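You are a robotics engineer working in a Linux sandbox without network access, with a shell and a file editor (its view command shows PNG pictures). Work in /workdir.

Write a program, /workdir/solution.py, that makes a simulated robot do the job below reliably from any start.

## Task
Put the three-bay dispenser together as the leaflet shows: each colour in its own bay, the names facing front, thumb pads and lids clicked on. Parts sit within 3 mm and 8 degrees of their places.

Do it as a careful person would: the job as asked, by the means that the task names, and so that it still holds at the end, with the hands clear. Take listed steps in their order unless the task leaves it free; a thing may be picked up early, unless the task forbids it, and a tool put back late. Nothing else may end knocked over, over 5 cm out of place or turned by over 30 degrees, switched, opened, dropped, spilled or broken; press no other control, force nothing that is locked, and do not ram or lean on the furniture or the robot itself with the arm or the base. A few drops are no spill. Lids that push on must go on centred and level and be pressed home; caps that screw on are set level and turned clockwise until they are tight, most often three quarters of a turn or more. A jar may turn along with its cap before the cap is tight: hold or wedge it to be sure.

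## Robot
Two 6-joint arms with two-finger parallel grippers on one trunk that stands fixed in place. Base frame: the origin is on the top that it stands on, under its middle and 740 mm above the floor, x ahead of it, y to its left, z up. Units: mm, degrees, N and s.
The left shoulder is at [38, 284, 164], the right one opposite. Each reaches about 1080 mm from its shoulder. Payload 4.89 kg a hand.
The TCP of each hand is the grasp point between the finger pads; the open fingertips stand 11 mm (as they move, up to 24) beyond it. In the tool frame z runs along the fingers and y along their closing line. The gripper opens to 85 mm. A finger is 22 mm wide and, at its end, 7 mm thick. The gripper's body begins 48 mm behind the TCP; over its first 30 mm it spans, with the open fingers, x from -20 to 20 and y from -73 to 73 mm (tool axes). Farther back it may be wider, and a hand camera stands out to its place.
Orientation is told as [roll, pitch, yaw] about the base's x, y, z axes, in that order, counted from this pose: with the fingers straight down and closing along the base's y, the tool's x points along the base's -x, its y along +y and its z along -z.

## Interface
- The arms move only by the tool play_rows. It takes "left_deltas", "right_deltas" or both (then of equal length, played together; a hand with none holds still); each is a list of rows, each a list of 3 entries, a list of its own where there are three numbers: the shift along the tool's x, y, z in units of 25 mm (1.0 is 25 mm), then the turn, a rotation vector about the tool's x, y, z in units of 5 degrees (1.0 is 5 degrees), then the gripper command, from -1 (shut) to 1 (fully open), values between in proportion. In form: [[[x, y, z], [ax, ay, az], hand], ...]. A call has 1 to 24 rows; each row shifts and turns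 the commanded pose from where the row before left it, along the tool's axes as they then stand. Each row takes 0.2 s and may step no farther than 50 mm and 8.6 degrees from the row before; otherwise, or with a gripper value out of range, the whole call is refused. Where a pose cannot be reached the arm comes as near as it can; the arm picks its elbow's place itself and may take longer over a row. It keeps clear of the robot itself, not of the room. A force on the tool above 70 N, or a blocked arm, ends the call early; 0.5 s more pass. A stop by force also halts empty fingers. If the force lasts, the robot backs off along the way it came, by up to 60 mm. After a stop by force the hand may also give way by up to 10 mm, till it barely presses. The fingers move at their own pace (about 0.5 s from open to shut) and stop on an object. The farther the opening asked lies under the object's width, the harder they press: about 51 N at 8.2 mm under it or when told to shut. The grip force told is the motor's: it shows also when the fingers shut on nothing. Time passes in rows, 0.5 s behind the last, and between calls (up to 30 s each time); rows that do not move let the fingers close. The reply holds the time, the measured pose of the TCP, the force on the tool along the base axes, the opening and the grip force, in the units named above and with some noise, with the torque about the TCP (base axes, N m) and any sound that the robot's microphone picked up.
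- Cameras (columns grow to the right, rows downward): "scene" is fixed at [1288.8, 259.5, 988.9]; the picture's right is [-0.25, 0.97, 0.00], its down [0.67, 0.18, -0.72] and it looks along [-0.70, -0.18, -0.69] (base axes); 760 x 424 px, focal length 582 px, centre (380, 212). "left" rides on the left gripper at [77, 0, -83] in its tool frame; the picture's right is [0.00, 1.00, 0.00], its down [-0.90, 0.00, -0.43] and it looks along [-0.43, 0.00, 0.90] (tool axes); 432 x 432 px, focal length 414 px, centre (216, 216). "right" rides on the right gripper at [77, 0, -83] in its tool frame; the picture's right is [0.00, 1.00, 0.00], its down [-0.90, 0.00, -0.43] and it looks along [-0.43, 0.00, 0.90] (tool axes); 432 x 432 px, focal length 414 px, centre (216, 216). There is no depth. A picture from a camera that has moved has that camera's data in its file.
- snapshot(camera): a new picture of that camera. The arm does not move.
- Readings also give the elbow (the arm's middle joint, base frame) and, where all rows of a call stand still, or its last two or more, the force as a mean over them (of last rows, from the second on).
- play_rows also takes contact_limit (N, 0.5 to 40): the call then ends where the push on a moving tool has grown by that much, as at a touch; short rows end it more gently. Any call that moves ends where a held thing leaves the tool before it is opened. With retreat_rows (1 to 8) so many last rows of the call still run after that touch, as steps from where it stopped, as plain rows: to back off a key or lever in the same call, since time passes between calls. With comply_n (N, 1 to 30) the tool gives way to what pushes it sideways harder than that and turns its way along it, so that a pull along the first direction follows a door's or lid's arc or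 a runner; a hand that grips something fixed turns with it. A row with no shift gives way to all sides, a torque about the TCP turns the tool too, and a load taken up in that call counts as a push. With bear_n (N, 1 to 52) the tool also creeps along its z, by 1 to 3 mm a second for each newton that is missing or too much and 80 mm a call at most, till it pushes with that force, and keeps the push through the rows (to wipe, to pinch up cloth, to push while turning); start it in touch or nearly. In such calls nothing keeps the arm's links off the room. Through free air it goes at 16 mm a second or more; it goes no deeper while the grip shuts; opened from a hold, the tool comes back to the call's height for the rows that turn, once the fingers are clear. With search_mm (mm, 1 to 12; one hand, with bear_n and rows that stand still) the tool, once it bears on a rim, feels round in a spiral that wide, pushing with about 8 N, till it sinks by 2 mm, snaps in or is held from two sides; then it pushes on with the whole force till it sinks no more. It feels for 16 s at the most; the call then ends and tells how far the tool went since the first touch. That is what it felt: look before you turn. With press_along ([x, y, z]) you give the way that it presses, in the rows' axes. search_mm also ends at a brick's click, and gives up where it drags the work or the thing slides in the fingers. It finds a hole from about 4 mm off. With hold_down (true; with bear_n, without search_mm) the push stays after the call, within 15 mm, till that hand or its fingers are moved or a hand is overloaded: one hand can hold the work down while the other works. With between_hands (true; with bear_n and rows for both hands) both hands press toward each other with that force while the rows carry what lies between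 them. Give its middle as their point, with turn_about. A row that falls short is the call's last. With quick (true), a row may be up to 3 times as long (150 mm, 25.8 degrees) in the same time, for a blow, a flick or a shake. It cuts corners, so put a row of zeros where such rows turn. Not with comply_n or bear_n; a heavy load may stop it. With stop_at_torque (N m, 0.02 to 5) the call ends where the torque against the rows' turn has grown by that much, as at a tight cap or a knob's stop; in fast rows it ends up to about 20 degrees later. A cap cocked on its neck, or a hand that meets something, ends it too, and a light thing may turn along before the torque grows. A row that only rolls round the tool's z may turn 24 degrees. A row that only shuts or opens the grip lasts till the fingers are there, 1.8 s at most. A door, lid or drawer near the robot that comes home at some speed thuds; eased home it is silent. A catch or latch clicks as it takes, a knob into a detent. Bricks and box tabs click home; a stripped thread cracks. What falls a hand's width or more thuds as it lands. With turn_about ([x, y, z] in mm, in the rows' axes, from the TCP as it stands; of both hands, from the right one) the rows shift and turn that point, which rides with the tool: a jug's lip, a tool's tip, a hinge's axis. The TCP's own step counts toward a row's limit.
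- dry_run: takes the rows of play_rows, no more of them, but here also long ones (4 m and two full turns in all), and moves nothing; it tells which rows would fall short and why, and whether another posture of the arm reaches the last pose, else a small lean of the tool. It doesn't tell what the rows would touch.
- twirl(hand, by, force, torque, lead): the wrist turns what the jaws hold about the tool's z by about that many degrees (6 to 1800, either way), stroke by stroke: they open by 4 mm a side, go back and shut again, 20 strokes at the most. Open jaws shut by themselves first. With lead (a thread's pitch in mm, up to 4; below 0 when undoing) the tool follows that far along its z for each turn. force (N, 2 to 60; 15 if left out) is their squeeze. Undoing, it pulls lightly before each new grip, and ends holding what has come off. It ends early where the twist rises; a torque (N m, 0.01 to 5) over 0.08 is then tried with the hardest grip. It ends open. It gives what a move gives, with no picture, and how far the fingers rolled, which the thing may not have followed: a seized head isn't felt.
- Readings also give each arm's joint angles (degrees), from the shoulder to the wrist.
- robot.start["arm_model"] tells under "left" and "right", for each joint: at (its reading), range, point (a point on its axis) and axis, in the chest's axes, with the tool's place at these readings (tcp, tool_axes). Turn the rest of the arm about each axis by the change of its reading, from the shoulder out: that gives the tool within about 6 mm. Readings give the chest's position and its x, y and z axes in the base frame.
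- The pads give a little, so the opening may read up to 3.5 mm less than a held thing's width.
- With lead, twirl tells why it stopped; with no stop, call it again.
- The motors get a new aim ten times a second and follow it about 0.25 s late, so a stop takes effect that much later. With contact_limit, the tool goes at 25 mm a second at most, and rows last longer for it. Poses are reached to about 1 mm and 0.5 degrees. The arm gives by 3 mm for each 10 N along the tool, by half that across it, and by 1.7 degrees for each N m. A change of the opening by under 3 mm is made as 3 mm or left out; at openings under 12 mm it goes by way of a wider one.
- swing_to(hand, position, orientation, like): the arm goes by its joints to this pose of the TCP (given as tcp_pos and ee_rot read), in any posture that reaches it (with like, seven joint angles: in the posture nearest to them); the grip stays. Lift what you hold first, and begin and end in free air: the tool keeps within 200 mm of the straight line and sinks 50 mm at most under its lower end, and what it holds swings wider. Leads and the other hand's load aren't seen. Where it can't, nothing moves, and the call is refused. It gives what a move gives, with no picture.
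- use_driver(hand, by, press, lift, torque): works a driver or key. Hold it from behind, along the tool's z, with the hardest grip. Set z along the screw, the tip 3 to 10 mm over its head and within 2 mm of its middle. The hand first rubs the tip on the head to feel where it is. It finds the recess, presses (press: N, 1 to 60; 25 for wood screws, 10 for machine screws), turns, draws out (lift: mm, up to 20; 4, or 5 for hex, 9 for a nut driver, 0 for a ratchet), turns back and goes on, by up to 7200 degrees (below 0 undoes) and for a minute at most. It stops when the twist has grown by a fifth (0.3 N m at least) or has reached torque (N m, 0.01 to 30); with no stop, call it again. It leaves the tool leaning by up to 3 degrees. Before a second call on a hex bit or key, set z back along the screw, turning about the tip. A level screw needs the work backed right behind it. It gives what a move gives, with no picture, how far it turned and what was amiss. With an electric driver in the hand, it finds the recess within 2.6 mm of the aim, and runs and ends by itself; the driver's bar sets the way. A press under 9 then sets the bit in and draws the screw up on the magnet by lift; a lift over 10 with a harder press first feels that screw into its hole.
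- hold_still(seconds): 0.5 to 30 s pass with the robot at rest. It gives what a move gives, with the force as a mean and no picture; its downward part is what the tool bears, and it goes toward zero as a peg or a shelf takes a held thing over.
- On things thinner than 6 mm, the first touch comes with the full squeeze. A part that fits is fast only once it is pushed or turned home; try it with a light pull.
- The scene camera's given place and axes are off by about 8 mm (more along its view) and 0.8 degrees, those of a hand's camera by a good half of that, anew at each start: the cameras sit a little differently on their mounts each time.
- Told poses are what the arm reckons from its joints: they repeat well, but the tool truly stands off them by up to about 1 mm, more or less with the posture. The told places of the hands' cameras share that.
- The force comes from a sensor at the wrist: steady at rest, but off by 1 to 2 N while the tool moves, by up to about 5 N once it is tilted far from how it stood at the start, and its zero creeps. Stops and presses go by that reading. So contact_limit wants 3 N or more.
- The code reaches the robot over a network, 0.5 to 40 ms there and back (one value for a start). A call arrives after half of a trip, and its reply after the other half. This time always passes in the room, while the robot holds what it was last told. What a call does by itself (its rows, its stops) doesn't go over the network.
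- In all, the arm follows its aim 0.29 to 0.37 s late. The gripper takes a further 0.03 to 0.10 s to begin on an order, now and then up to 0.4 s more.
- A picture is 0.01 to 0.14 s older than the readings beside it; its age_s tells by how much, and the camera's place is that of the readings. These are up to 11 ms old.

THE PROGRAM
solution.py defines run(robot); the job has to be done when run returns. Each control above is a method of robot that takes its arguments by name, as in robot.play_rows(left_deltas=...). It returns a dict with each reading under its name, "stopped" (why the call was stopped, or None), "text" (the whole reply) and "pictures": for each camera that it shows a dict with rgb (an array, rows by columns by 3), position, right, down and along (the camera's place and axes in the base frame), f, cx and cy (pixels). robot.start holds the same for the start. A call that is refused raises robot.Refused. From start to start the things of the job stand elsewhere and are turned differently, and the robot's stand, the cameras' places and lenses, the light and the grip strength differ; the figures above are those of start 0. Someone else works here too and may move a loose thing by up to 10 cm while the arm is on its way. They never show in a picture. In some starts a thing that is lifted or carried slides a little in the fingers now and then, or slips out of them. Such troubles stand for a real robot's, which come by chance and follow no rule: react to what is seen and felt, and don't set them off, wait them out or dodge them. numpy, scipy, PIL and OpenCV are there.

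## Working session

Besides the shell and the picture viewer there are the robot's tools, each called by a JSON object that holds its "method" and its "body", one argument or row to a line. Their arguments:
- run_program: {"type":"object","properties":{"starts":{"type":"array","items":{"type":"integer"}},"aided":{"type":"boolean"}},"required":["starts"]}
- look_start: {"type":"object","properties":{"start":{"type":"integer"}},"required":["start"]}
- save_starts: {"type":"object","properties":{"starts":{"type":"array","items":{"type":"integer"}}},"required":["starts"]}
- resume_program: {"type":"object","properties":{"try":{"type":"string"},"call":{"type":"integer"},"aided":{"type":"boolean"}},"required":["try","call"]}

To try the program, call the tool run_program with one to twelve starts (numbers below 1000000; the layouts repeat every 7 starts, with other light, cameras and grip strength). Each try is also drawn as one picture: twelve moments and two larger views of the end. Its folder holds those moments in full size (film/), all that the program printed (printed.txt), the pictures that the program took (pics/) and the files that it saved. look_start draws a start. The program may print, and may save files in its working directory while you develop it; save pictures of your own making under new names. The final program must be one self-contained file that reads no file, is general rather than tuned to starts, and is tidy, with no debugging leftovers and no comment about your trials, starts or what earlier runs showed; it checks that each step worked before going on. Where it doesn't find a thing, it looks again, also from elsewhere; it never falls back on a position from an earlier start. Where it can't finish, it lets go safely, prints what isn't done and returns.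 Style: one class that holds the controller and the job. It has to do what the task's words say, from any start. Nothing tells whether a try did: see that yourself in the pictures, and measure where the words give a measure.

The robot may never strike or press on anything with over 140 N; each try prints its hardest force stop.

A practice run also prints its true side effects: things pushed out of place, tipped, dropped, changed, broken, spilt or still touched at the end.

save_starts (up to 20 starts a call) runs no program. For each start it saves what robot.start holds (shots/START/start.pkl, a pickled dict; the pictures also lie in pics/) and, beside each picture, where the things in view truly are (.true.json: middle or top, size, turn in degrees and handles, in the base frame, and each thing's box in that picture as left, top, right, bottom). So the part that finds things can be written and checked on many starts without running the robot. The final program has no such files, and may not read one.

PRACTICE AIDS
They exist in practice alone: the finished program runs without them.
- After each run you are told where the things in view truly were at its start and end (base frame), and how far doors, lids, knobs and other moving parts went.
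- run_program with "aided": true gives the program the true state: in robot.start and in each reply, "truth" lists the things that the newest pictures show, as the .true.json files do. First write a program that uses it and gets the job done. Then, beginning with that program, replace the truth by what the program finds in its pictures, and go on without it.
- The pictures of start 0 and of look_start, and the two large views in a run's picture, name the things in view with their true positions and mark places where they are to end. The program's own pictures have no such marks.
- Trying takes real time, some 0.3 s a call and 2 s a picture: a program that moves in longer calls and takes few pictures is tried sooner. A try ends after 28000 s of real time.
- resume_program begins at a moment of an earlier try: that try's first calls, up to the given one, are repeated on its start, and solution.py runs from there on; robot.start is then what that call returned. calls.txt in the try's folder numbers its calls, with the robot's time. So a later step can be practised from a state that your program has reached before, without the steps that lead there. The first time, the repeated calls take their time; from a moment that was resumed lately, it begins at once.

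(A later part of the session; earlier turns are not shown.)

```bash
cd /workdir && cat src/f_job.py; cat dev/debug.py dev/drop.py
```

```text
    # ---- Choosing a grasp ----

    def effort(self, part, pose, grasp):
        """What it costs to hold a part at a pose by a grasp, and the wrist's angle; the cost may be infinite."""
        tool = pose @ grasp.pose
        tilt = lean(tool @ FINGERS_DOWN)
        if tilt > 62:
            return np.inf, 0
        key = (grasp.width, *np.round(tool[:3].ravel(), 2))
        if key not in self.efforts:
            points = carry(tool, np.vstack([self.hands[grasp.width + extra] for extra in (0, 16)]))
            room = gap(points + 4 * UP, self.around(part), 15)
            clear = room > 2 and points[:, 2].min() > carry(pose, part.corners)[:, 2].min() + 1.5
            angles = joint_angles(self.arm, tool) if clear else None
            failures = sum(int(apart(tool, failed)[1] < 18) + int(abs(tool[:3, 1] @ failed[:3, 1]) > 0.8)
                           for failed in self.failed_tools if apart(tool, failed)[0] < 30)
            cost = strain(self.arm, angles) + (tilt / 25) ** 2 + (15 - room) / 3 + 5 * failures
            self.efforts[key] = cost, 0 if angles is None else angles[5]
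        return self.efforts[key]

    def plan(self, part, goals):
        """The easiest grasp and goal for moving a part in one go, or None; it must be possible to go on from there."""
        every = list(grasps(part))
        self.hands = {width + extra: make_hand(width + extra).points
                      for width, _ in PARTS[part.kind].grips for extra in (0, 16)}
        self.efforts, reachable, options = {}, {}, []
        for grasp in every:
            taking, wrist = self.effort(part, part.pose, grasp)
            for goal in goals if np.isfinite(taking) else ():
                leaving, wrist_then = self.effort(part, goal, grasp)
                if np.isfinite(leaving):
                    camera_behind = (goal @ grasp.pose)[:3, 0] @ self.frame.pose[:3, 1]
                    cost = taking + leaving + abs(wrist_then - wrist) / 240 + grasp.width / 4 - 1.2 * camera_behind
                    options.append((cost, grasp, goal))

        def reached(tool):
            key = tuple(np.round(tool[:3].ravel(), 2))
            if key not in reachable:
                reachable[key] = bool(self.route(tool))
            return reachable[key]

        for _, grasp, goal in sorted(options, key=lambda option: option[0]):
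            if len(reachable) > 80:
                break
            if reached(part.pose @ grasp.pose) and reached(goal @ grasp.pose) and (lean(goal) < 1 or any(
                    abs(other.tilt) <= 50 and self.effort(part, goal, other)[0] < 10 for other in every)):
                return grasp, goal
        return None

    def turn_over(self, part):
        """Set a part that cannot go straight to its seat down on a free spot: upright, or else lying better."""
        spec, others = PARTS[part.kind], self.around(part)
        standing = [turn(z=a) for a in ROUND] if spec.hollow else []
        lying = [turn(z=a) @ turn(y=tip) @ turn(z=heading) for tip, _ in spec.falls[:1]
                 for _, heading in spec.grips for a in ROUND]
        for attitudes in (standing, lying):
            goals = [shift(*spot) @ resting(part, attitude, 4)
                     for spot in (*self.spots, centre(part)[:2]) for attitude in attitudes]
            plan = self.plan(part, [goal for goal in goals if gap(carry(goal, part.points), others, 12) >= 12])
            if plan:
                self.pick(part, plan[0])
                self.put_down(plan[1])
                return
        raise RuntimeError(f"there is no way to take the {part.kind}")

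    # ---- Handling parts ----

    def pick(self, part, grasp):
        """Take a part, looking once more on the way down and before the fingers shut."""
        self.opening = grasp.width + 16
        self.failed_tools.append(part.pose @ grasp.pose)
        fingers = carry(part.pose @ grasp.pose, make_hand(grasp.width).corners)[:, 2].min()
        clearance = max(35, carry(part.pose, part.corners)[:, 2].max() + 15 - fingers)
        self.travel(shift(z=clearance) @ part.pose @ grasp.pose)
        for height in (clearance, 0):
            if not self.follow(part, self.snap(), (2, 2, 0.3, 0, 0, 2)):
                self.failed_tools.pop()
                raise RuntimeError(f"the {part.kind} is no longer where it was")
            self.settle(shift(z=height) @ part.pose @ grasp.pose)
            if height:
                self.move([part.pose @ grasp.pose], step=5, contact_limit=6)
        self.set_fingers(0)
        if abs(self.width - grasp.width) > 3.5:
            self.set_fingers(grasp.width + 16)
            raise RuntimeError(f"the fingers did not take the {part.kind} squarely")
        self.failed_tools.pop()
        part.hold, part.width, part.origin = inverse(self.tool) @ part.pose, self.width, part.pose
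        part.hold[1, 3] = 0
        self.held = part
        self.move([shift(z=10) @ self.tool], step=5)

    def measure_held(self, view):
        """Find how the held part sits in the fingers."""
        part = self.held
        if not self.follow(part, view, (1.5, 0.2, 3, 0.3, 2, 0.3), self.tool, (9, 10)):
            poses = [self.tool @ shift(x, 0, z) @ turn(y=a) @ part.hold
                     for x, z, a in product((-4, 4), (-4, 3, 10), (-10, 0, 10))]
            expected, fits = part.pose, []
            for part.pose in poses:
                self.follow(part, view, (3, 0.2, 4, 0.3, 6, 0.3), self.tool, (9, 10))
                fits.append((self.support(part, view), part.pose))
            support, pose = max(fits, key=lambda entry: entry[0])
            part.pose = pose if support > 0.42 else expected
        part.hold = inverse(self.tool) @ part.pose

    def push_down(self, goal, most):
        """Lower the tool to a pose and push there with up to a force, giving way sideways.

        Ends at a click, or when the tool is well past the pose. Returns how far above the pose it came to rest.
        """
        rest, self.aim = self.force, self.tool
        self.play(paced([self.tool, shift(z=-2) @ goal], 3), contact_limit=4)
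        for _ in range(50):
            push = self.force - rest
            if self.clicked or push[2] > most - 1.5 or self.tool[2, 3] < goal[2, 3] - 5:
                break
            step = np.clip((most - push[2]) / 6, 1, 2.5)
            if not self.play([shift(*np.clip(0.1 * push[:2], -0.8, 0.8), -step) @ self.aim]):
                break
        height = self.tool[2, 3] - goal[2, 3]
        self.play([shift(z=0.3) @ self.tool])
        return height

    def release(self):
        part, self.held = self.held, None
        self.set_fingers(part.width + 14)
        self.move([shift(z=50) @ self.tool], step=20)

    def put_down(self, pose):
        """Set the held part down gently at a pose on a tray or on the table."""
        self.travel(shift(z=PARTS[self.held.kind].lead + 12) @ pose @ inverse(self.held.hold))
        self.measure_held(self.snap())
        self.settle(shift(z=PARTS[self.held.kind].lead + 12) @ pose @ inverse(self.held.hold))
        self.clicked = False
        self.push_down(shift(z=-3) @ pose @ inverse(self.held.hold), 4)
        self.release()

    def insert(self, goal):
        """Lower the held part into its seat, given in the frame; where it sticks, try a little to each side."""
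        part, spec = self.held, PARTS[self.held.kind]
        self.clicked = False
        for aside in ((0, 0), (0, -1.5), (1.5, 0), (-1.5, 0), (0, 1.5), (2.5, -2), (-2.5, -2), (2.5, 2), (-2.5, 2)):
            self.travel(self.frame.pose @ shift(0, *spec.hover) @ goal @ inverse(part.hold))
            view = self.snap()
            self.measure_held(view)
            if not self.follow(self.frame, view, (1.5, 1.5, 0, 0, 0, 0.4)):
                raise RuntimeError("the frame is no longer where it was")
            tool = self.frame.pose @ shift(*aside) @ goal @ inverse(part.hold)
            if part.kind == "chamber":
                self.move([self.frame.pose @ shift(y=-2.5, z=spec.lead + 4) @ goal @ inverse(part.hold)],
                          step=4, contact_limit=5)
            self.settle(shift(z=spec.lead + 4) @ tool)
            if abs(self.push_down(tool, spec.push)) < 4 or self.clicked:
                return
            self.move([shift(z=spec.lead + 6) @ self.tool], step=8)
        raise RuntimeError(f"the {part.kind} would not go into its seat")

    def press_home(self, part):
        """Press on a part's top with the shut fingertips until it clicks."""
        top = carry(part.pose, (0, 0, part.corners[:, 2].max() + finger_reach(0)))
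        tool = shift(*top) @ turn(z=yaw(self.tool @ FINGERS_DOWN)) @ FINGERS_DOWN
        self.opening = 0
        self.travel(shift(z=20) @ tool)
        self.settle(shift(z=6) @ tool)
        self.push_down(tool, 60)
        self.move([shift(z=45) @ self.tool], step=20)
        self.set_fingers(50)

    # ---- The job ----

    def seat_pose(self, seat):
        """A seat's pose in the frame; that of a lid follows its chamber."""
        if seat.kind == "lid":
            below = next(other for other in self.seats if (other.kind, other.bay) == ("chamber", seat.bay))
            return at_height(below.pose, PARTS["lid"].seat[1])
        return shift(BAYS[seat.bay], *PARTS[seat.kind].seat)

    def sits(self, part, seat):
        return alike(part, part.pose, self.frame.pose @ self.seat_pose(seat), 3, 6)

    def fill(self, seat):
        """Bring the right part into a seat, click it on if it is one that clicks, and check it."""
        spec, place = PARTS[seat.kind], self.frame.pose @ self.seat_pose(seat)
        parts = [part for part in self.loose if (part.kind, part.colour) == self.wanted(seat)]
        if not parts:
            raise RuntimeError(f"no {seat.kind} was found for the {self.colours[seat.bay]} bay")
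        part = min(parts, key=lambda part: np.linalg.norm(centre(part) - place[:3, 3]))
        goals = [place @ turn(z=spin) for spin in spec.spins]
        for _ in range(4):
            self.examine(part)
            if self.sits(part, seat):
                self.clicked = getattr(part, "clicked", False)
                break
            plan = self.plan(part, goals)
            if not plan:
                self.go_home()
                plan = self.plan(part, goals)
            if plan:
                goal = inverse(self.frame.pose) @ plan[1]
                self.pick(part, plan[0])
                self.insert(goal)
                self.release()
                part.pose = self.frame.pose @ goal
                break
            self.turn_over(part)
        else:
            raise RuntimeError(f"the {part.kind} could not be turned the right way up")
        self.check(part, seat)
        if spec.clicks and not self.clicked:
            self.press_home(part)
            self.check(part, seat)
            if not self.clicked:
                raise RuntimeError(f"the {part.kind} did not click")
        within = inverse(self.frame.pose) @ part.pose
        seat.part = part
        seat.pose = shift(*within[:2, 3], spec.seat[1]) @ turn(z=yaw(within))
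        self.loose = [other for other in self.loose if other is not part]
        self.build_frame(self.frame.pose)

    def check(self, part, seat):
        """See that a part sits in its seat."""
        part.clicked, view = self.clicked, self.snap()
        if not (self.follow(self.frame, view, (1, 1, 0, 0, 0, 0.3))
                and self.follow(part, view, (2, 2, 1, 0.5, 0.5, 2)) and self.sits(part, seat)):
            raise RuntimeError(f"the {part.kind} does not seem to sit in its seat")

    def inspect(self):
        """Look at the whole dispenser from two sides; a part that shows but is out of place counts as not done."""
        self.opening, views, pose = 85, [], self.frame.pose
        for _ in range(2):
            views.append(self.look_closely(self.frame, views, 400))
        self.fit(self.frame, views, (3, 3, 0, 0, 0, 1))
        pose, missing = self.frame.pose, []
        for seat in self.seats:
            self.build_frame(pose, without=seat)
            part = posed(seat.part, pose @ seat.pose)
            self.fit(part, views, (2, 2, 1, 0.5, 0.5, 2))
            borne = np.concatenate([self.borne_out(part, view) for view in views])
            if len(borne) > 40 and seat.kind != "pump" and (borne.mean() < 0.4 or not self.sits(part, seat)):
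                missing.append(seat)
                self.loose.append(part)
        for seat in missing:
            seat.part = None
        self.build_frame(pose)
        if missing:
            raise RuntimeError("not all parts are in place")

    def assemble(self):
        """Fill the empty seats step by step; within a step, those that gave trouble come last."""
        for kind in PARTS:
            for seat in sorted((s for s in self.seats if s.kind == kind and not s.part), key=lambda s: s.tries):
                seat.tries += 1
                self.fill(seat)
        self.inspect()

    def let_go(self):
        """Put a held part back where it came from and lift the hand."""
        if self.held:
            self.move([shift(z=PARTS[self.held.kind].lead + 8) @ self.tool], step=10)
            self.put_down(self.held.origin)
        if self.tool[2, 3] < 300 and self.passable([shift(z=60) @ self.tool]):
            self.move([shift(z=60) @ self.tool])

    def run(self):
        self.park_left_arm()
        done, idle = 0, 0
        for _ in range(MOST_SETBACKS):
            try:
                self.let_go()
                self.survey(3 + idle // 2)
                self.assemble()
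                print("The dispenser is put together.")
                break
            except (RuntimeError, self.robot.Refused) as trouble:
                print(f"Looking again: {trouble}.")
            filled = sum(bool(seat.part) for seat in self.seats)
            done, idle = filled, idle + 1 if filled == done else 0
        else:
            print("Not done:", ", ".join(f"the {seat.kind} of bay {seat.bay + 1}" for seat in self.seats
                                         if not seat.part) or "the last check")
        try:
            self.let_go()
            self.go_home()
        except (RuntimeError, self.robot.Refused) as trouble:
            print(f"The hand could not be drawn clear: {trouble}.")


def run(robot):
    Assembler(robot).run()


# ======== development only ========
import pickle, time, traceback, sys, os
np.set_printoptions(suppress=True, linewidth=220, precision=1)
NAMES = {"pump": "dispenser pump", "lid": "chamber lid", "frame": "dispenser frame"}
WORDS = {"yellow": "shampoo", "pink": "rinse", "teal": "gel"}


class Spy:
    def __init__(self, robot, owner):
        self._r, self._o, self.start, self.Refused, self.calls = robot, owner, robot.start, robot.Refused, 0

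    def __getattr__(self, name):
        def call(**kw):
            r = getattr(self._r, name)(**kw)
            self.calls += 1
            o = self._o
            o.t = r.get("t", o.t)
            if name == "snapshot" and "truth" in r:
                o.truth = r["truth"]
            if r.get("stopped") or r.get("heard"):
                o.log("   !", name, (r.get("stopped") or "")[:110], r.get("heard"), r.get("right_ft_force"))
            if name == "play_rows" and " short" in r["text"]:
                o.log("   SHORT", [l for l in r["text"].split("\n") if " short" in l])
            if name == "dry_run" and "fall short" in r["text"]:
                o.log("   dry:", r["text"][23:130])
            return r
        return call


class Debug(Assembler):
    def __init__(self, robot):
        self.t, self.truth, self.shots, self.file = 0, [], [], open("log.txt", "w", buffering=1)
        self.t0 = time.process_time()
        super().__init__(Spy(robot, self))
        self.raw = robot

    def log(self, *a):
        print(f"{self.t:6.1f} #{self.robot.calls}", *a, file=self.file)

    def off(self, item):
        name = NAMES.get(item.kind) or (f"{item.colour} thumb pad" if item.kind == "pad" else f"{WORDS.get(item.colour)} chamber")
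        mid = carry(item.pose, (0, 0, 56)) if item.kind == "frame" else centre(item)
        c = [t for t in self.truth if t["name"] == name]
        if not c:
            return f"at {mid} lean {lean(item.pose):.1f} yaw {yaw(item.pose):.1f}"
        t = min(c, key=lambda t: np.linalg.norm(mid - t["centre"]))
        return f"at {mid} err {mid - t['centre']} lean {lean(item.pose):.1f}/{t['tilt']} yaw {yaw(item.pose):.1f}/{t['yaw']}"

    def snap(self):
        view = super().snap()
        view.n = len(self.shots)
        self.shots.append(dict(picture=view.picture, tool=self.tool, width=self.width, truth=self.truth, marks=[],
                               caller=sys._getframe(1).f_code.co_name, t=self.t))
        return view

    def mark(self, item, view):
        o = self.outline(view, item, self.in_sight(view, item))
        b = self.borne_out(item, view)
        if hasattr(view, "n"):
            self.shots[view.n]["marks"].append((item.kind, item.colour, item.pose, o.pixels, b))
            self.shots[view.n].update(mount_error=self.mount_error, gains=self.gains, around=[(i.kind, i.colour, i.pose) for i in self.around()])
        return f"{b.sum()}/{len(b)}"

    def follow(self, item, view, spread, axes=None, most=(6, 6)):
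        before = item.pose
        ok = super().follow(item, view, spread, axes, most)
        d = change(before, item.pose)
        self.log(f"  follow[{view.n}]", item.kind, ok, self.mark(item, view), "moved", centre(item) - carry(before, item.middle), d[1], self.off(item))
        return ok

    def look_closely(self, item, views, distance):
        view = super().look_closely(item, views, distance)
        self.last_views = [*views, view]
        self.log(f"  look[{view.n}]", item.kind, "heading %.0f elev %.0f" % (np.degrees(np.arctan2(view.told[1, 2], view.told[0, 2])), lean(view.told) - 90))
        return view

    def rank(self, part, poses, views):
        ranked = super().rank(part, poses, views)
        rival = max([c.likeness for c in ranked if not alike(part, c.pose, ranked[0].pose)], default=-99)
        self.log("  rank", len(poses), "best %.0f rival %.0f" % (ranked[0].likeness, rival), "sup", np.array(ranked[0].supports), self.off(ranked[0]))
        return ranked

    def examine(self, part):
        try:
            super().examine(part)
        finally:
            self.log(" examined", part.kind, part.colour, [self.mark(part, v) for v in self.last_views], self.off(part))

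    def find_frame(self, views):
        ok = super().find_frame(views)
        self.log("frame", ok, ok and ([self.mark(self.frame, v) for v in self.last_views], self.off(self.frame), self.colours, change(np.eye(4), self.mount_error)))
        return ok

    def find_parts(self, views, believed):
        ok = super().find_parts(views, believed)
        self.log("parts", ok, len(views), "leaflet", self.leaflet and self.leaflet.pose[:2, 3])
        for p in self.loose:
            self.log("   ", p.kind, p.colour, [self.mark(p, v) for v in views], self.off(p))
        return ok

    def plan(self, part, goals):
        p = super().plan(part, goals)
        self.log(" plan", len(goals), p and ("w", p[0].width, "tilt", p[0].tilt, "yaw %.0f -> %.0f" % (yaw(part.pose @ p[0].pose @ FINGERS_DOWN), yaw(p[1] @ p[0].pose @ FINGERS_DOWN)), "lean %.0f" % lean(p[1]), str(p[1][:3, 3])))
        return p

    def pick(self, part, grasp):
        super().pick(part, grasp)
        self.log(" picked", part.kind, "w", self.width, "hold", part.hold[:3, 3])

    def glide(self, *legs, **o):
        ok = super().glide(*legs, **o)
        if not ok:
            self.log("   GLIDE short", change(self.tool, legs[-1][-1]))
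        return ok

    def push_down(self, goal, most):
        self.trace, f0 = [], self.force
        h = super().push_down(goal, most)
        self.log(f"  push {most} -> {h:.1f} click {self.clicked}", " ".join(f"{t[2, 3] - goal[2, 3]:.1f}:{(f - f0)[2]:.0f}({(f - f0)[0]:.0f},{(f - f0)[1]:.0f})" for t, f in self.trace), "xy", (self.tool - goal)[:2, 3])
        self.trace = None
        return h

    def play(self, poses, **options):
        ok = super().play(poses, **options)
        if getattr(self, "trace", None) is not None:
            self.trace.append((self.tool, self.force))
        return ok

    def fill(self, seat):
        self.log("=====", seat.kind, seat.bay, "cpu %.0f" % (time.process_time() - self.t0))
        super().fill(seat)

    def let_go(self):
        self.save()
        super().let_go()

    def survey(self, least):
        try:
            super().survey(least)
        except Exception as e:
            self.log("SETBACK in survey", repr(e))
            raise

    def assemble(self):
        try:
            super().assemble()
        except Exception as e:
            self.log("SETBACK", repr(e), [f.name for f in traceback.extract_tb(e.__traceback__) if f.name not in ("assemble", "fill")])
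            print(f"[{self.t:.0f}]", end=" ")
            raise

    def save(self):
        pickle.dump(self.shots, open("data.pkl", "wb"))


MOST_SETBACKS = 9


def run(robot):
    d = Debug(robot)
    try:
        d.run()
    except Exception:
        print(traceback.format_exc()[-900:])
    finally:
        d.save()
        print("t", d.t, "calls", d.robot.calls, "pics", len(d.shots), "cpu %.0f" % (time.process_time() - d.t0))


KINDS = {"chamber": 2}
MOST_SETBACKS = 12
Plain = Debug


class Debug(Plain):
    def __init__(self, robot):
        super().__init__(robot)
        self.rng = np.random.default_rng(int(np.asarray(robot.start["pictures"]["scene"]["rgb"], np.int64).sum()) + SEED)
        self.count = {}
        self.drops = {k: set(self.rng.choice(3 + n - 1, n, replace=False)) for k, n in KINDS.items()}

    def insert(self, goal):
        part = self.held
        n = self.count[part.kind] = self.count.get(part.kind, -1) + 1
        if n not in self.drops.get(part.kind, ()):
            return super().insert(goal)
        way = self.route(self.frame.pose @ shift(0, *PARTS[part.kind].hover) @ goal @ inverse(part.hold))
        poses = [self.tool, *paced([self.tool, way[0]], 45), *paced(way, 45)]
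        k = int(self.rng.integers(2, max(3, int(0.6 * len(poses)))))
        rows = rows_through(poses[:k + 4], 0)
        for row in rows[k:]:
            row[2] = (part.width + 14) / 42.5 - 1
        self.opening, self.held = part.width + 14, None
        self.note(self.robot.play_rows(right_deltas=rows[:24]))
        self.robot.hold_still(seconds=2)
        self.log("DROP", part.kind, k, len(poses), (poses[k] @ part.hold)[:3, 3])
        raise RuntimeError("DROPPED " + part.kind)


SEED = 0
```

```bash
cd /workdir && ls runs | tail -20; cat dev/sb.sh dev/show.py; ls runs/014_start4; grep -n "DROP\|SETBACK" runs/014_start*/log.txt | cut -c1-220 | head -90
```

```text
012_start2
012_start3
012_start4
012_start5
012_start6
013_start13
013_start3
013_start4
013_start5
013_start7
013_start8
013_start9
014_start0
014_start1
014_start2
014_start3
014_start4
014_start5
014_start6
014_start8
#!/bin/bash
# sb.sh run [lines before] [lines after]
grep -v "^ *[0-9.]* #[0-9]*     [a-z]* " /workdir/runs/$1/log.txt | sed 's/stopped in row \([0-9]*\) (right hand): the force on the tool changed by as much as was asked.* None/touch row \1/' | grep -B${2:-6} -A${3:-0} SETBACK | cut -c1-230
# show.py run n1 n2 ... : marked shots
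import sys,pickle,cv2,numpy as np
d=pickle.load(open(f'/workdir/runs/{sys.argv[1]}/data.pkl','rb'))
ims=[]; s=1.4 if len(sys.argv)<6 else 1.0
for n in map(int,sys.argv[2:]):
    sh=d[n]; im=cv2.resize(np.asarray(sh['picture']['rgb']),None,fx=s,fy=s,interpolation=cv2.INTER_CUBIC)
    for k,c,pose,px,b in sh['marks']:
        for p,ok in zip(px,b): cv2.circle(im,tuple(np.round(((p+.5)*s-.5)*16).astype(int)),16,(0,255,0) if ok else (255,0,0),-1,cv2.LINE_AA,4)
    im=im[::-1,::-1].copy(); cv2.putText(im,f"{n} {sh['caller']} {sh['t']}",(5,18),0,.55,(255,255,0),2); ims.append(im)
cols=2 if len(ims)<5 else 3
while len(ims)%cols: ims.append(ims[0]*0)
cv2.imwrite('/tmp/m.png',np.vstack([np.hstack(ims[i:i+cols]) for i in range(0,len(ims),cols)])[...,::-1])
calls.txt
data.pkl
film
film.png
log.txt
pics
printed.txt
solution.py
runs/014_start0/log.txt:48: 142.0 #103 SETBACK RuntimeError('the pump slipped out of the fingers') ['insert', 'insert', 'push_down', 'push_down', 'play', 'play']
runs/014_start0/log.txt:140: 181.4 #196 SETBACK RuntimeError('the arm finds no way to where it should go') ['examine', 'examine', 'look_closely', 'look_closely', 'travel']
runs/014_start0/log.txt:229: 217.6 #284 SETBACK RuntimeError('the arm finds no way to where it should go') ['examine', 'examine', 'look_closely', 'look_closely', 'travel']
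runs/014_start0/log.txt:248: 251.0 #304 SETBACK RuntimeError('the pump could not be made out where it was expected') ['examine', 'examine']
runs/014_start0/log.txt:274: 306.9 #334 SETBACK RuntimeError('there is no way to take the pump') ['turn_over']
runs/014_start0/log.txt:361: 359.6 #427 SETBACK RuntimeError('the arm finds no way to where it should go') ['examine', 'examine', 'look_closely', 'look_closely', 'travel']
runs/014_start0/log.txt:438: 409.3 #511 SETBACK RuntimeError('the arm finds no way to where it should go') ['examine', 'examine', 'look_closely', 'look_closely', 'travel']
runs/014_start0/log.txt:470: 488.4 #555 SETBACK RuntimeError('there is no way to take the pump') ['turn_over']
runs/014_start0/log.txt:498: 556.1 #595 SETBACK RuntimeError('the pump could not be made out where it was expected') ['examine', 'examine']
runs/014_start0/log.txt:529: 658.4 #663 SETBACK RuntimeError('there is no place from which to look at the pump') ['examine', 'examine', 'look_closely', 'look_closely']
runs/014_start0/log.txt:544: 670.2 #677 SETBACK RuntimeError('there is no place from which to look at the pump') ['examine', 'examine', 'look_closely', 'look_closely']
runs/014_start0/log.txt:559: 697.3 #689 SETBACK RuntimeError('there is no place from which to look at the pump') ['examine', 'examine', 'look_closely', 'look_closely']
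runs/014_start1/log.txt:156: 437.9 #379 DROP chamber 5 11 [433.6 115.6 110.8]
runs/014_start1/log.txt:157: 437.9 #379 SETBACK RuntimeError('DROPPED chamber') ['insert']
runs/014_start1/log.txt:192: 532.4 #459 DROP chamber 5 12 [437.6 113.3 175.6]
runs/014_start1/log.txt:193: 532.4 #459 SETBACK RuntimeError('DROPPED chamber') ['insert']
runs/014_start2/log.txt:201: 648.7 #594 DROP chamber 2 10 [544.3 224.5  55. ]
runs/014_start2/log.txt:202: 648.7 #594 SETBACK RuntimeError('DROPPED chamber') ['insert']
runs/014_start2/log.txt:258: 860.6 #724 DROP chamber 9 22 [498.9 164.5  70.5]
runs/014_start2/log.txt:259: 860.6 #724 SETBACK RuntimeError('DROPPED chamber') ['insert']
runs/014_start3/log.txt:139: 421.2 #366 DROP chamber 8 16 [495.4 235.8 127.5]
runs/014_start3/log.txt:140: 421.2 #366 SETBACK RuntimeError('DROPPED chamber') ['insert']
runs/014_start3/log.txt:159: 476.9 #403 DROP chamber 2 10 [459.7 258.8  55. ]
runs/014_start3/log.txt:160: 476.9 #403 SETBACK RuntimeError('DROPPED chamber') ['insert']
runs/014_start3/log.txt:220: 641.6 #532 SETBACK RuntimeError('there is no place from which to look at the lid') ['examine', 'examine', 'look_closely', 'look_closely']
runs/014_start3/log.txt:236: 670.5 #562 SETBACK RuntimeError('the lid could not be made out where it was expected') ['examine', 'examine']
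runs/014_start3/log.txt:280: 775.9 #662 SETBACK RuntimeError('there is no place from which to look at the lid') ['examine', 'examine', 'look_closely', 'look_closely']
runs/014_start3/log.txt:291: 797.6 #683 SETBACK RuntimeError('there is no place from which to look at the lid') ['examine', 'examine', 'look_closely', 'look_closely']
runs/014_start4/log.txt:160: 445.0 #387 DROP chamber 5 11 [423.6 179.2  88. ]
runs/014_start4/log.txt:161: 445.0 #387 SETBACK RuntimeError('DROPPED chamber') ['insert']
runs/014_start4/log.txt:210: 594.1 #505 DROP chamber 10 26 [435.  190.4 157.9]
runs/014_start4/log.txt:211: 594.1 #505 SETBACK RuntimeError('DROPPED chamber') ['insert']
runs/014_start4/log.txt:230: 644.2 #535 SETBACK RuntimeError('there is no way to take the chamber') ['turn_over']
runs/014_start4/log.txt:247: 678.7 #559 SETBACK RuntimeError('there is no way to take the chamber') ['turn_over']
runs/014_start4/log.txt:264: 718.8 #587 SETBACK RuntimeError('there is no way to take the chamber') ['turn_over']
runs/014_start4/log.txt:281: 759.0 #615 SETBACK RuntimeError('there is no way to take the chamber') ['turn_over']
runs/014_start4/log.txt:298: 803.5 #647 SETBACK RuntimeError('there is no way to take the chamber') ['turn_over']
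runs/014_start4/log.txt:315: 848.7 #679 SETBACK RuntimeError('there is no way to take the chamber') ['turn_over']
runs/014_start4/log.txt:332: 897.5 #715 SETBACK RuntimeError('there is no way to take the chamber') ['turn_over']
runs/014_start4/log.txt:349: 946.3 #751 SETBACK RuntimeError('there is no way to take the chamber') ['turn_over']
runs/014_start4/log.txt:366: 998.9 #791 SETBACK RuntimeError('there is no way to take the chamber') ['turn_over']
runs/014_start4/log.txt:383:1051.4 #831 SETBACK RuntimeError('there is no way to take the chamber') ['turn_over']
runs/014_start5/log.txt:141: 390.0 #342 DROP chamber 6 17 [560.2 288.4 127.3]
runs/014_start5/log.txt:142: 390.0 #342 SETBACK RuntimeError('DROPPED chamber') ['insert']
runs/014_start5/log.txt:177: 497.0 #425 DROP chamber 3 11 [535.2 303.3  71.1]
runs/014_start5/log.txt:178: 497.0 #425 SETBACK RuntimeError('DROPPED chamber') ['insert']
runs/014_start5/log.txt:200: 550.0 #459 SETBACK RuntimeError('there is no way to take the chamber') ['turn_over']
runs/014_start5/log.txt:238: 639.7 #528 SETBACK RuntimeError('there is no way to take the chamber') ['turn_over']
runs/014_start5/log.txt:259: 688.1 #559 SETBACK RuntimeError('there is no way to take the chamber') ['turn_over']
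runs/014_start5/log.txt:280: 737.3 #590 SETBACK RuntimeError('there is no way to take the chamber') ['turn_over']
runs/014_start5/log.txt:301: 793.4 #626 SETBACK RuntimeError('there is no way to take the chamber') ['turn_over']
runs/014_start5/log.txt:322: 849.4 #661 SETBACK RuntimeError('there is no way to take the chamber') ['turn_over']
runs/014_start5/log.txt:343: 909.0 #701 SETBACK RuntimeError('there is no way to take the chamber') ['turn_over']
runs/014_start5/log.txt:364: 968.6 #741 SETBACK RuntimeError('there is no way to take the chamber') ['turn_over']
runs/014_start5/log.txt:385:1031.0 #784 SETBACK RuntimeError('there is no way to take the chamber') ['turn_over']
runs/014_start5/log.txt:406:1093.1 #827 SETBACK RuntimeError('there is no way to take the chamber') ['turn_over']
runs/014_start6/log.txt:152: 465.4 #398 DROP chamber 2 10 [473.9 170.3  55. ]
runs/014_start6/log.txt:153: 465.4 #398 SETBACK RuntimeError('DROPPED chamber') ['insert']
runs/014_start6/log.txt:188: 561.8 #480 DROP chamber 5 12 [454.6 137.8 133.3]
runs/014_start6/log.txt:189: 561.8 #480 SETBACK RuntimeError('DROPPED chamber') ['insert']
runs/014_start8/log.txt:145: 413.3 #361 DROP chamber 6 17 [542.6 226.8 127.3]
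runs/014_start8/log.txt:146: 413.3 #361 SETBACK RuntimeError('DROPPED chamber') ['insert']
runs/014_start8/log.txt:194: 532.7 #462 SETBACK RuntimeError('the chamber could not be made out where it was expected') ['examine', 'examine']
runs/014_start8/log.txt:203: 546.2 #476 SETBACK RuntimeError('there is no place from which to look at the chamber') ['examine', 'examine', 'look_closely', 'look_closely']
runs/014_start8/log.txt:212: 566.8 #488 SETBACK RuntimeError('there is no place from which to look at the chamber') ['examine', 'examine', 'look_closely', 'look_closely']
runs/014_start8/log.txt:221: 584.4 #504 SETBACK RuntimeError('there is no place from which to look at the chamber') ['examine', 'examine', 'look_closely', 'look_closely']
runs/014_start8/log.txt:230: 604.1 #520 SETBACK RuntimeError('there is no place from which to look at the chamber') ['examine', 'examine', 'look_closely', 'look_closely']
runs/014_start8/log.txt:239: 626.2 #540 SETBACK RuntimeError('there is no place from which to look at the chamber') ['examine', 'examine', 'look_closely', 'look_closely']
runs/014_start8/log.txt:248: 650.7 #560 SETBACK RuntimeError('there is no place from which to look at the chamber') ['examine', 'examine', 'look_closely', 'look_closely']
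runs/014_start8/log.txt:257: 678.8 #584 SETBACK RuntimeError('there is no place from which to look at the chamber') ['examine', 'examine', 'look_closely', 'look_closely']
runs/014_start8/log.txt:266: 708.4 #608 SETBACK RuntimeError('there is no place from which to look at the chamber') ['examine', 'examine', 'look_closely', 'look_closely']
runs/014_start8/log.txt:277: 778.4 #644 SETBACK RuntimeError('there is no place from which to look at the chamber') ['examine', 'examine', 'look_closely', 'look_closely']
runs/014_start8/log.txt:286: 813.2 #674 SETBACK RuntimeError('there is no place from which to look at the chamber') ['examine', 'examine', 'look_closely', 'look_closely']
```

```bash
cd /workdir && sed -n 1,52p runs/014_start0/log.txt | cut -c1-260; echo; sed -n 205,232p runs/014_start4/log.txt | cut -c1-260; echo; sed -n 176,202p runs/014_start5/log.txt | cut -c1-260
```

```text
  31.7 #19   look[3] frame heading 55 elev 66
  36.9 #23   look[4] frame heading -65 elev 66
  45.9 #28   look[5] frame heading 175 elev 52
  49.6 #32   look[6] frame heading 115 elev 52
  49.6 #32 frame True (['270/276', '209/221', '297/311', '264/272'], 'at [323.5  20.2  56. ] err [-0.5  0.2 -0. ] lean 0.0/0 yaw 54.9/55.0', ('yellow', 'pink', 'teal'), (array([ 2. ,  0.3, -6. ]), array([0.6, 0.2, 0.2])))
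  49.6 #32 parts True 3 leaflet [267.3 190.2]
  49.6 #32     chamber pink ['0/0', '105/115', '114/114'] at [473.3 168.4  53. ] err [-0.7 -1.6 -1. ] lean 0.0/0 yaw 44.8/45.0
  49.6 #32     chamber teal ['0/0', '58/69', '101/101'] at [537.3 232.1  53. ] err [ 0.3 -0.9 -1. ] lean 0.0/0 yaw 44.6/45.0
  49.6 #32     chamber yellow ['0/0', '15/17', '77/79'] at [599.5 294.1  53. ] err [-1.5 -2.9 -1. ] lean 0.0/0 yaw 45.2/45.0
  49.6 #32     lid None ['0/0', '66/66', '66/66'] at [607.5 161.   15.5] err [-0.5 -2.  -1.5] lean 0.0/0 yaw 44.9/45.0
  49.6 #32     lid None ['0/0', '68/68', '66/66'] at [544.   97.5  15.5] err [-0.  -1.5 -1.5] lean 0.0/0 yaw 45.2/45.0
  49.6 #32     lid None ['0/0', '59/59', '66/66'] at [671.6 224.7  15.5] err [-0.4 -1.3 -1.5] lean 0.0/0 yaw 45.0/45.0
  49.6 #32     pad pink ['38/38', '24/27', '0/0'] at [ 239.7 -182.7   11.5] err [-1.3 -1.7 -1.5] lean 0.0/0 yaw 0.1/48.0
  49.6 #32     pad teal ['38/38', '0/0', '0/0'] at [ 152.2 -279.6   11.5] err [-0.8 -1.6 -1.5] lean 0.0/0 yaw 0.8/48.0
  49.6 #32     pad yellow ['30/30', '0/0', '0/0'] at [ 196.  -231.1   11.5] err [-1.  -1.1 -1.5] lean 0.0/0 yaw 0.0/48.0
  49.6 #32     pump None ['70/70', '0/0', '0/0'] at [  74.1 -208.5   36. ] err [-1.9 -1.5 -1. ] lean 0.0/0 yaw 0.7/48.0
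  49.6 #32     pump None ['70/70', '0/0', '0/0'] at [ 117.9 -160.2   36. ] err [-1.1 -1.2 -1. ] lean 0.0/0 yaw 0.3/48.0
  49.6 #32     pump None ['70/70', '60/60', '0/0'] at [ 161.6 -111.9   36. ] err [-1.4 -0.9 -1. ] lean 0.0/0 yaw 0.1/48.0
  49.6 #32 ===== pump 0 cpu 32
  69.4 #36   look[7] pump heading 120 elev 52
  69.4 #36   rank 2 best 60 rival -99 sup [0.9] at [ 162.2 -111.1   36. ] err [-0.8 -0.1 -1. ] lean 0.0/0 yaw 0.1/48.0
  74.0 #40   look[8] pump heading 30 elev 66
  74.0 #40   rank 3 best 118 rival -99 sup [0.9 0.9] at [ 162.3 -111.2   36.3] err [-0.7 -0.2 -0.7] lean 0.0/0 yaw -0.5/48.0
  74.0 #40  examined pump None ['65/70', '64/70'] at [ 162.3 -111.2   36.3] err [-0.7 -0.2 -0.7] lean 0.0/0 yaw -0.5/48.0
  74.0 #42  plan 12 ('w', 33.4, 'tilt', 0, 'yaw -30 -> -35', 'lean 0', '[272.8 -29.7  38. ]')
  78.6 #46   follow[9] pump True 63/70 moved [0.8 0.1 0.1] [ 0.  0. -0.] at [ 163.1 -111.1   36.4] err [ 0.1 -0.1 -0.6] lean 0.0/0 yaw -0.5/48.0
  84.1 #51   follow[10] pump True 62/72 moved [0.1 0.1 0.1] [ 0.   0.  -0.1] at [ 163.2 -110.9   36.5] err [ 0.2  0.1 -0.5] lean 0.0/0 yaw -0.6/48.0
  90.3 #56  picked pump w 33.3 hold [ 0.1  0.  68.7]
  93.8 #60   follow[11] pump True 48/61 moved [ 0.3  0.2 -0.2] [-0.   0.6  0. ] at [272.2 -30.1 120.5] err [ 0.2 -0.1 -0.5] lean 0.8/1 yaw -5.2/43.0
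  93.8 #60   follow[11] frame True 110/113 moved [ 0.5 -0.  -0. ] [-0.  0.  0.] at [324.1  20.2  56. ] err [ 0.1  0.2 -0. ] lean 0.0/0 yaw 54.9/55.0
 101.2 #64    ! play_rows stopped in row 17 (right hand): the force on the tool changed by as much as was asked; the commanded pose now  None [-0.1, 0.1, 0.0]
 104.5 #68   push 8 -> -0.7 click False -0.6:1(-0,-0) -0.6:3(-0,-1) -0.7:6(-1,-1) -0.7:9(-1,-2) -0.6:1(-0,-0) xy [ 0.2 -0. ]
 107.0 #71   follow[12] frame True 102/106 moved [ 0.1  0.  -0. ] [-0.   0.   0.1] at [324.2  20.2  56. ] err [ 0.2  0.2 -0. ] lean 0.0/0 yaw 55.0/55.0
 107.0 #71   follow[12] pump True 53/61 moved [-0.3  0.3 -0. ] [ 0.1  0.2 -0. ] at [273.  -29.5  71. ] err [ 0.  -0.5 -0. ] lean 0.2/0 yaw -5.1/44.0
 107.0 #71 ===== pump 1 cpu 34
 110.4 #75   look[13] pump heading -29 elev 52
 110.4 #75   rank 2 best 62 rival -99 sup [0.9] at [ 119.1 -159.4   36.5] err [ 0.1 -0.4 -0.5] lean 0.0/0 yaw 2.7/48.0
 114.9 #79   look[14] pump heading 62 elev 66
 114.9 #79   rank 3 best 128 rival -99 sup [0.9 1. ] at [ 118.7 -159.4   36.7] err [-0.3 -0.4 -0.3] lean 0.0/0 yaw 2.3/48.0
 114.9 #79  examined pump None ['66/70', '67/70'] at [ 118.7 -159.4   36.7] err [-0.3 -0.4 -0.3] lean 0.0/0 yaw 2.3/48.0
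 114.9 #81  plan 12 ('w', 33.4, 'tilt', 10, 'yaw 62 -> -35', 'lean 0', '[313.7  27.5  38. ]')
 118.4 #85   follow[15] pump True 65/70 moved [0.2 0.4 0.1] [-0.  0.  0.] at [ 118.9 -159.    36.8] err [-0.1  0.  -0.2] lean 0.0/0 yaw 2.3/48.0
 124.0 #90   follow[16] pump True 64/70 moved [-0.2 -0.   0. ] [-0.   0.   0.1] at [ 118.7 -159.    36.8] err [-0.3 -0.  -0.2] lean 0.0/0 yaw 2.4/48.0
 130.2 #95  picked pump w 33.7 hold [-8.5  0.  68.8]
 135.3 #99   follow[17] pump True 57/61 moved [-0.   0.6  0.3] [-0.9  0.   0. ] at [314.2  27.9 122.3] err [ 0.2 -0.1  0.3] lean 0.8/0 yaw -94.8/-49.0
 135.3 #99   follow[17] frame True 160/178 moved [0.2 0.1 0. ] [ 0.   0.  -0.1] at [324.4  20.3  56. ] err [ 0.4  0.3 -0. ] lean 0.0/0 yaw 54.9/55.0
 142.0 #103    ! play_rows stopped in row 15 (right hand): the force on the tool changed by as much as was asked; the commanded pose now  None [0.8, -1.8, 2.8]
 142.0 #103 SETBACK RuntimeError('the pump slipped out of the fingers') ['insert', 'insert', 'push_down', 'push_down', 'play', 'play']
 153.4 #117 frame True (['18/18', '14/14'], 'at [324.4  20.3  56. ] err [ 0.4  0.3 -0. ] lean 0.0/0 yaw 54.9/55.0', ('yellow', 'pink', 'teal'), (array([ 2. ,  0.3, -6. ]), array([0.6, 0.2, 0.2])))
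 153.4 #117 parts True 3 leaflet [267.3 190.2]
 153.4 #117     chamber pink ['0/0', '105/115', '114/114'] at [473.3 168.4  53. ] err [-0.7 -1.6 -1. ] lean 0.0/0 yaw 44.8/45.0
 153.4 #117     chamber teal ['0/0', '56/68', '101/101'] at [537.3 232.1  53. ] err [ 0.3 -0.9 -1. ] lean 0.0/0 yaw 44.6/45.0

 567.2 #488  plan 1 ('w', 50.5, 'tilt', 0, 'yaw -120 -> 44', 'lean 0', '[303.2  80.2  92. ]')
 575.5 #492   follow[72] chamber True 114/114 moved [-0.1  0.3 -0.1] [-0.   0.   0.3] at [487.6 230.4  54.6] err [-0.4  0.4  0.6] lean 0.4/0 yaw -119.4/-120.0
 581.3 #497   follow[73] chamber True 115/115 moved [-0.  -0.2 -0.3] [-0.  -0.  -0.1] at [487.6 230.2  54.3] err [-0.4  0.2  0.3] lean 0.4/0 yaw -119.5/-120.0
 587.7 #502  picked chamber w 50.0 hold [ 0.2  0.  93.7]
 591.6 #504    ! play_rows  thud [0.2, -0.2, -0.2]
 594.1 #505 DROP chamber 10 26 [435.  190.4 157.9]
 594.1 #505 SETBACK RuntimeError('DROPPED chamber') ['insert']
 606.0 #519 frame True (['4/21', '24/46'], 'at [312.1  71.1  56. ] err [ 1.1 -0.9 -0. ] lean 0.0/0 yaw 44.1/44.0', ('yellow', 'pink', 'teal'), (array([ 0.9,  3.6, -5.9]), array([-0.1,  0.1, -0.5])))
 606.0 #519 parts True 3 leaflet [370.4 324.7]
 606.0 #519     chamber pink ['0/0', '34/40', '102/103'] at [366.8 212.4  32.2] err [-0.2 -1.6  3.2] lean 90.0/90 yaw 145.8/145.0
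 606.0 #519     lid None ['0/0', '68/68', '58/66'] at [622.8 224.4  15.5] err [-1.2  3.4 -1.5] lean 0.0/0 yaw 46.0/45.0
 606.0 #519     lid None ['0/0', '24/40', '67/67'] at [687.2 287.4  15.5] err [ 0.2  2.4 -1.5] lean 0.0/0 yaw 45.7/45.0
 606.0 #519     lid None ['0/0', '67/67', '46/66'] at [559.9 159.8  15.5] err [-1.1  2.8 -1.5] lean 0.0/0 yaw 45.6/45.0
 606.0 #519 ===== chamber 1 cpu 81
 621.5 #523   look[77] chamber heading -94 elev 66
 621.5 #523   rank 4 best 117 rival 116 sup [1.] at [367.1 214.   27.3] err [ 0.1 -0.  -1.7] lean 90.0/90 yaw -34.1/145.0
 631.6 #528   look[78] chamber heading 176 elev 52
 631.6 #528   rank 6 best 230 rival 224 sup [1. 1.] at [367.7 214.4  28.6] err [ 0.7  0.4 -0.4] lean 90.0/90 yaw -34.3/145.0
 638.5 #532   look[79] chamber heading 55 elev 80
 638.5 #532   rank 6 best 323 rival 273 sup [1.  1.  0.8] at [366.8 214.9  28.5] err [-0.2  0.9 -0.5] lean 90.0/90 yaw -34.1/145.0
 638.5 #532  examined chamber pink ['106/116', '116/116', '115/138'] at [366.8 214.9  28.5] err [-0.2  0.9 -0.5] lean 90.0/90 yaw -34.1/145.0
 638.5 #532  plan 1 None
 644.2 #535  plan 1 None
 644.2 #535  plan 36 None
 644.2 #535  plan 144 None
 644.2 #535 SETBACK RuntimeError('there is no way to take the chamber') ['turn_over']
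 654.3 #547 frame True (['65/119', '65/100', '63/97'], 'at [312.1  71.1  56. ] err [ 1.1 -0.9 -0. ] lean 0.0/0 yaw 44.1/44.0', ('yellow', 'pink', 'teal'), (array([ 0.9,  3.6, -5.9]), array([-0.1,  0.1, -0.5])))
 654.3 #547 parts True 3 leaflet [370.4 324.7]

 492.4 #422  picked chamber w 50.0 hold [15.3  0.  93.9]
 497.0 #425 DROP chamber 3 11 [535.2 303.3  71.1]
 497.0 #425 SETBACK RuntimeError('DROPPED chamber') ['insert']
 509.4 #439 frame True (['0/0', '0/0'], 'at [351.2  48.1  56. ] err [ 1.2 -0.9  0. ] lean 0.0/0 yaw 57.3/57.0', ('yellow', 'pink', 'teal'), (array([ 1.4, -0.9,  5.3]), array([ 0.3, -0. ,  0.2])))
 509.4 #439 parts True 3 leaflet [153.2  87.2]
 509.4 #439     chamber teal ['0/0', '62/67', '95/116'] at [533.5 300.   53. ] err [ 0.5 -0.  -1. ] lean 0.0/0 yaw 50.0/50.0
 509.4 #439     chamber yellow ['0/0', '15/16', '92/96'] at [573.2 355.8  28.3] err [ 3.2 -0.2 -4.7] lean 90.0/85 yaw -124.0/-121.0
 509.4 #439     lid None ['0/0', '67/67', '66/66'] at [546.1 169.1  15.5] err [ 2.1 -0.9 -1.5] lean 0.0/0 yaw 45.3/45.0
 509.4 #439     lid None ['0/0', '68/68', '66/66'] at [608.8 216.9  15.5] err [ 1.8 -1.1 -1.5] lean 0.0/0 yaw 51.2/51.0
 509.4 #439     lid None ['0/0', '0/0', '67/67'] at [691.3 298.6  15.5] err [ 2.3 -1.4 -1.5] lean 0.0/0 yaw 40.7/41.0
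 509.4 #439 ===== chamber 0 cpu 83
 520.5 #443   look[66] chamber heading 56 elev 52
 520.5 #443   rank 4 best 92 rival 90 sup [1.] at [570.9 356.3  31.3] err [ 0.9  0.3 -1.7] lean 94.6/85 yaw 58.8/-121.0
 527.8 #447   look[67] chamber heading -120 elev 80
 527.8 #447   rank 5 best 205 rival 203 sup [1. 1.] at [570.9 355.3  32.1] err [ 0.9 -0.7 -0.9] lean 94.6/85 yaw 58.7/-121.0
 537.0 #452   look[68] chamber heading 89 elev 52
 537.0 #452   rank 6 best 280 rival 279 sup [1. 1. 1.] at [570.9 355.2  31.9] err [ 0.9 -0.8 -1.1] lean 85.5/85 yaw -121.2/-121.0
 542.6 #456   look[69] chamber heading 29 elev 52
 542.6 #456   rank 6 best 356 rival 356 sup [1. 1. 1. 1.] at [570.6 355.5  32. ] err [ 0.6 -0.5 -1. ] lean 85.5/85 yaw -121.4/-121.0
 542.6 #456  examined chamber yellow ['91/92', '115/117', '77/77', '76/76'] at [570.6 355.5  32. ] err [ 0.6 -0.5 -1. ] lean 85.5/85 yaw -121.4/-121.0
 542.6 #456  plan 1 None
 550.0 #459  plan 1 None
 550.0 #459  plan 24 None
 550.0 #459  plan 52 None
 550.0 #459 SETBACK RuntimeError('there is no way to take the chamber') ['turn_over']
 560.5 #471 frame True (['0/0', '0/0', '0/0', '0/0'], 'at [351.2  48.1  56. ] err [ 1.2 -0.9  0. ] lean 0.0/0 yaw 57.3/57.0', ('yellow', 'pink', 'teal'), (array([ 1.4, -0.9,  5.3]), array([ 0.3, -0. ,  0.2])))
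 560.5 #471 parts True 3 leaflet [153.2  87.2]
```

View /workdir/runs/014_start4/film.png

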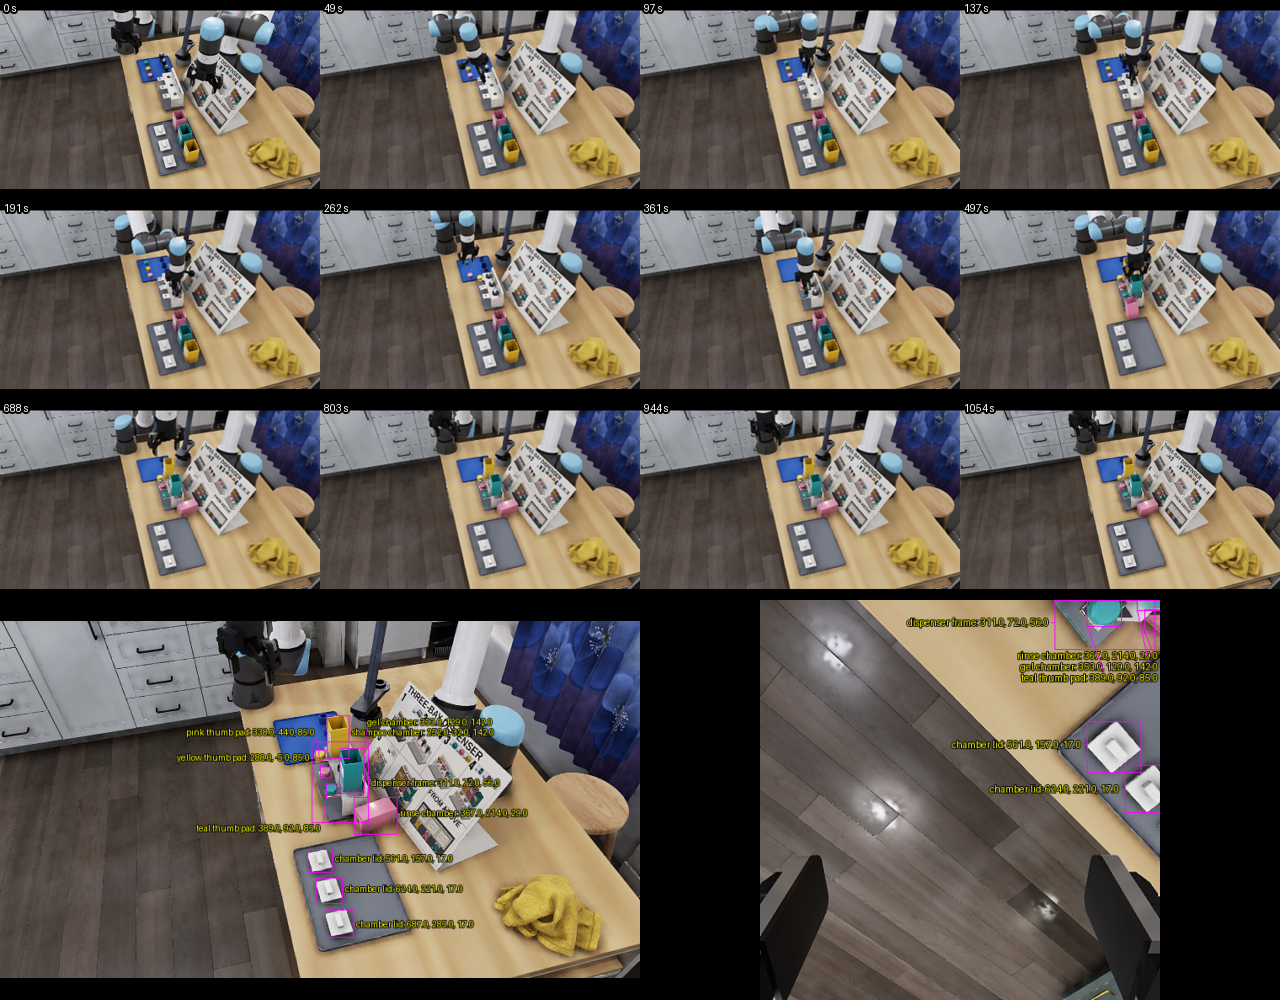

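```bash
cd /workdir && sed -n 98,112p runs/014_start0/calls.txt | cut -c1-330; ls runs/014_start0/film | head -20; cat runs/014_start0/printed.txt | head -30 | cut -c1-300; grep -n "slipped" runs/*/log.txt | cut -c1-200
```

```text
98 135.3 s play_rows
99 135.3 s snapshot
100 136.4 s play_rows
101 137.4 s play_rows
102 138.5 s play_rows
103 142.0 s play_rows
104 142.1 s dry_run
105 143.3 s play_rows
106 143.3 s dry_run
107 146.5 s play_rows
108 147.6 s play_rows
109 147.6 s snapshot
110 147.6 s dry_run
111 149.2 s play_rows
112 150.3 s play_rows
00_0s.png
01_36s.png
02_73s.png
03_96s.png
04_121s.png
05_150s.png
06_187s.png
07_248s.png
08_317s.png
09_419s.png
10_566s.png
11_717s.png
[142] Looking again: the pump slipped out of the fingers.
[181] Looking again: the arm finds no way to where it should go.
[218] Looking again: the arm finds no way to where it should go.
[251] Looking again: the pump could not be made out where it was expected.
[307] Looking again: there is no way to take the pump.
[360] Looking again: the arm finds no way to where it should go.
[409] Looking again: the arm finds no way to where it should go.
[488] Looking again: there is no way to take the pump.
[556] Looking again: the pump could not be made out where it was expected.
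[658] Looking again: there is no place from which to look at the pump.
[670] Looking again: there is no place from which to look at the pump.
[697] Looking again: there is no place from which to look at the pump.
Not done: the pump of bay 2, the pad of bay 1, the pad of bay 2, the pad of bay 3, the chamber of bay 1, the chamber of bay 2, the chamber of bay 3, the lid of bay 1, the lid of bay 2, the lid of bay 3
t 716.9 calls 692 pics 88 cpu 313
runs/011_start0/log.txt:339: 775.2 #567 SETBACK RuntimeError('the chamber slipped out of the fingers') ['insert', 'travel', 'travel', 'move', 'play', 'play']
runs/014_start0/log.txt:48: 142.0 #103 SETBACK RuntimeError('the pump slipped out of the fingers') ['insert', 'insert', 'push_down', 'push_down', 'play', 'play']
```

```bash
cd /workdir && cat > solution.py <<'E'
def run(robot):
    print(robot.start["text"][:1500])
    r = robot.snapshot(camera="right")
    print([t for t in r["truth"] if "pump" in t["name"]])
    r = robot.snapshot(camera="scene")
    print([t for t in r["truth"] if "pump" in t["name"]])
E
```

```text
(no output)
```

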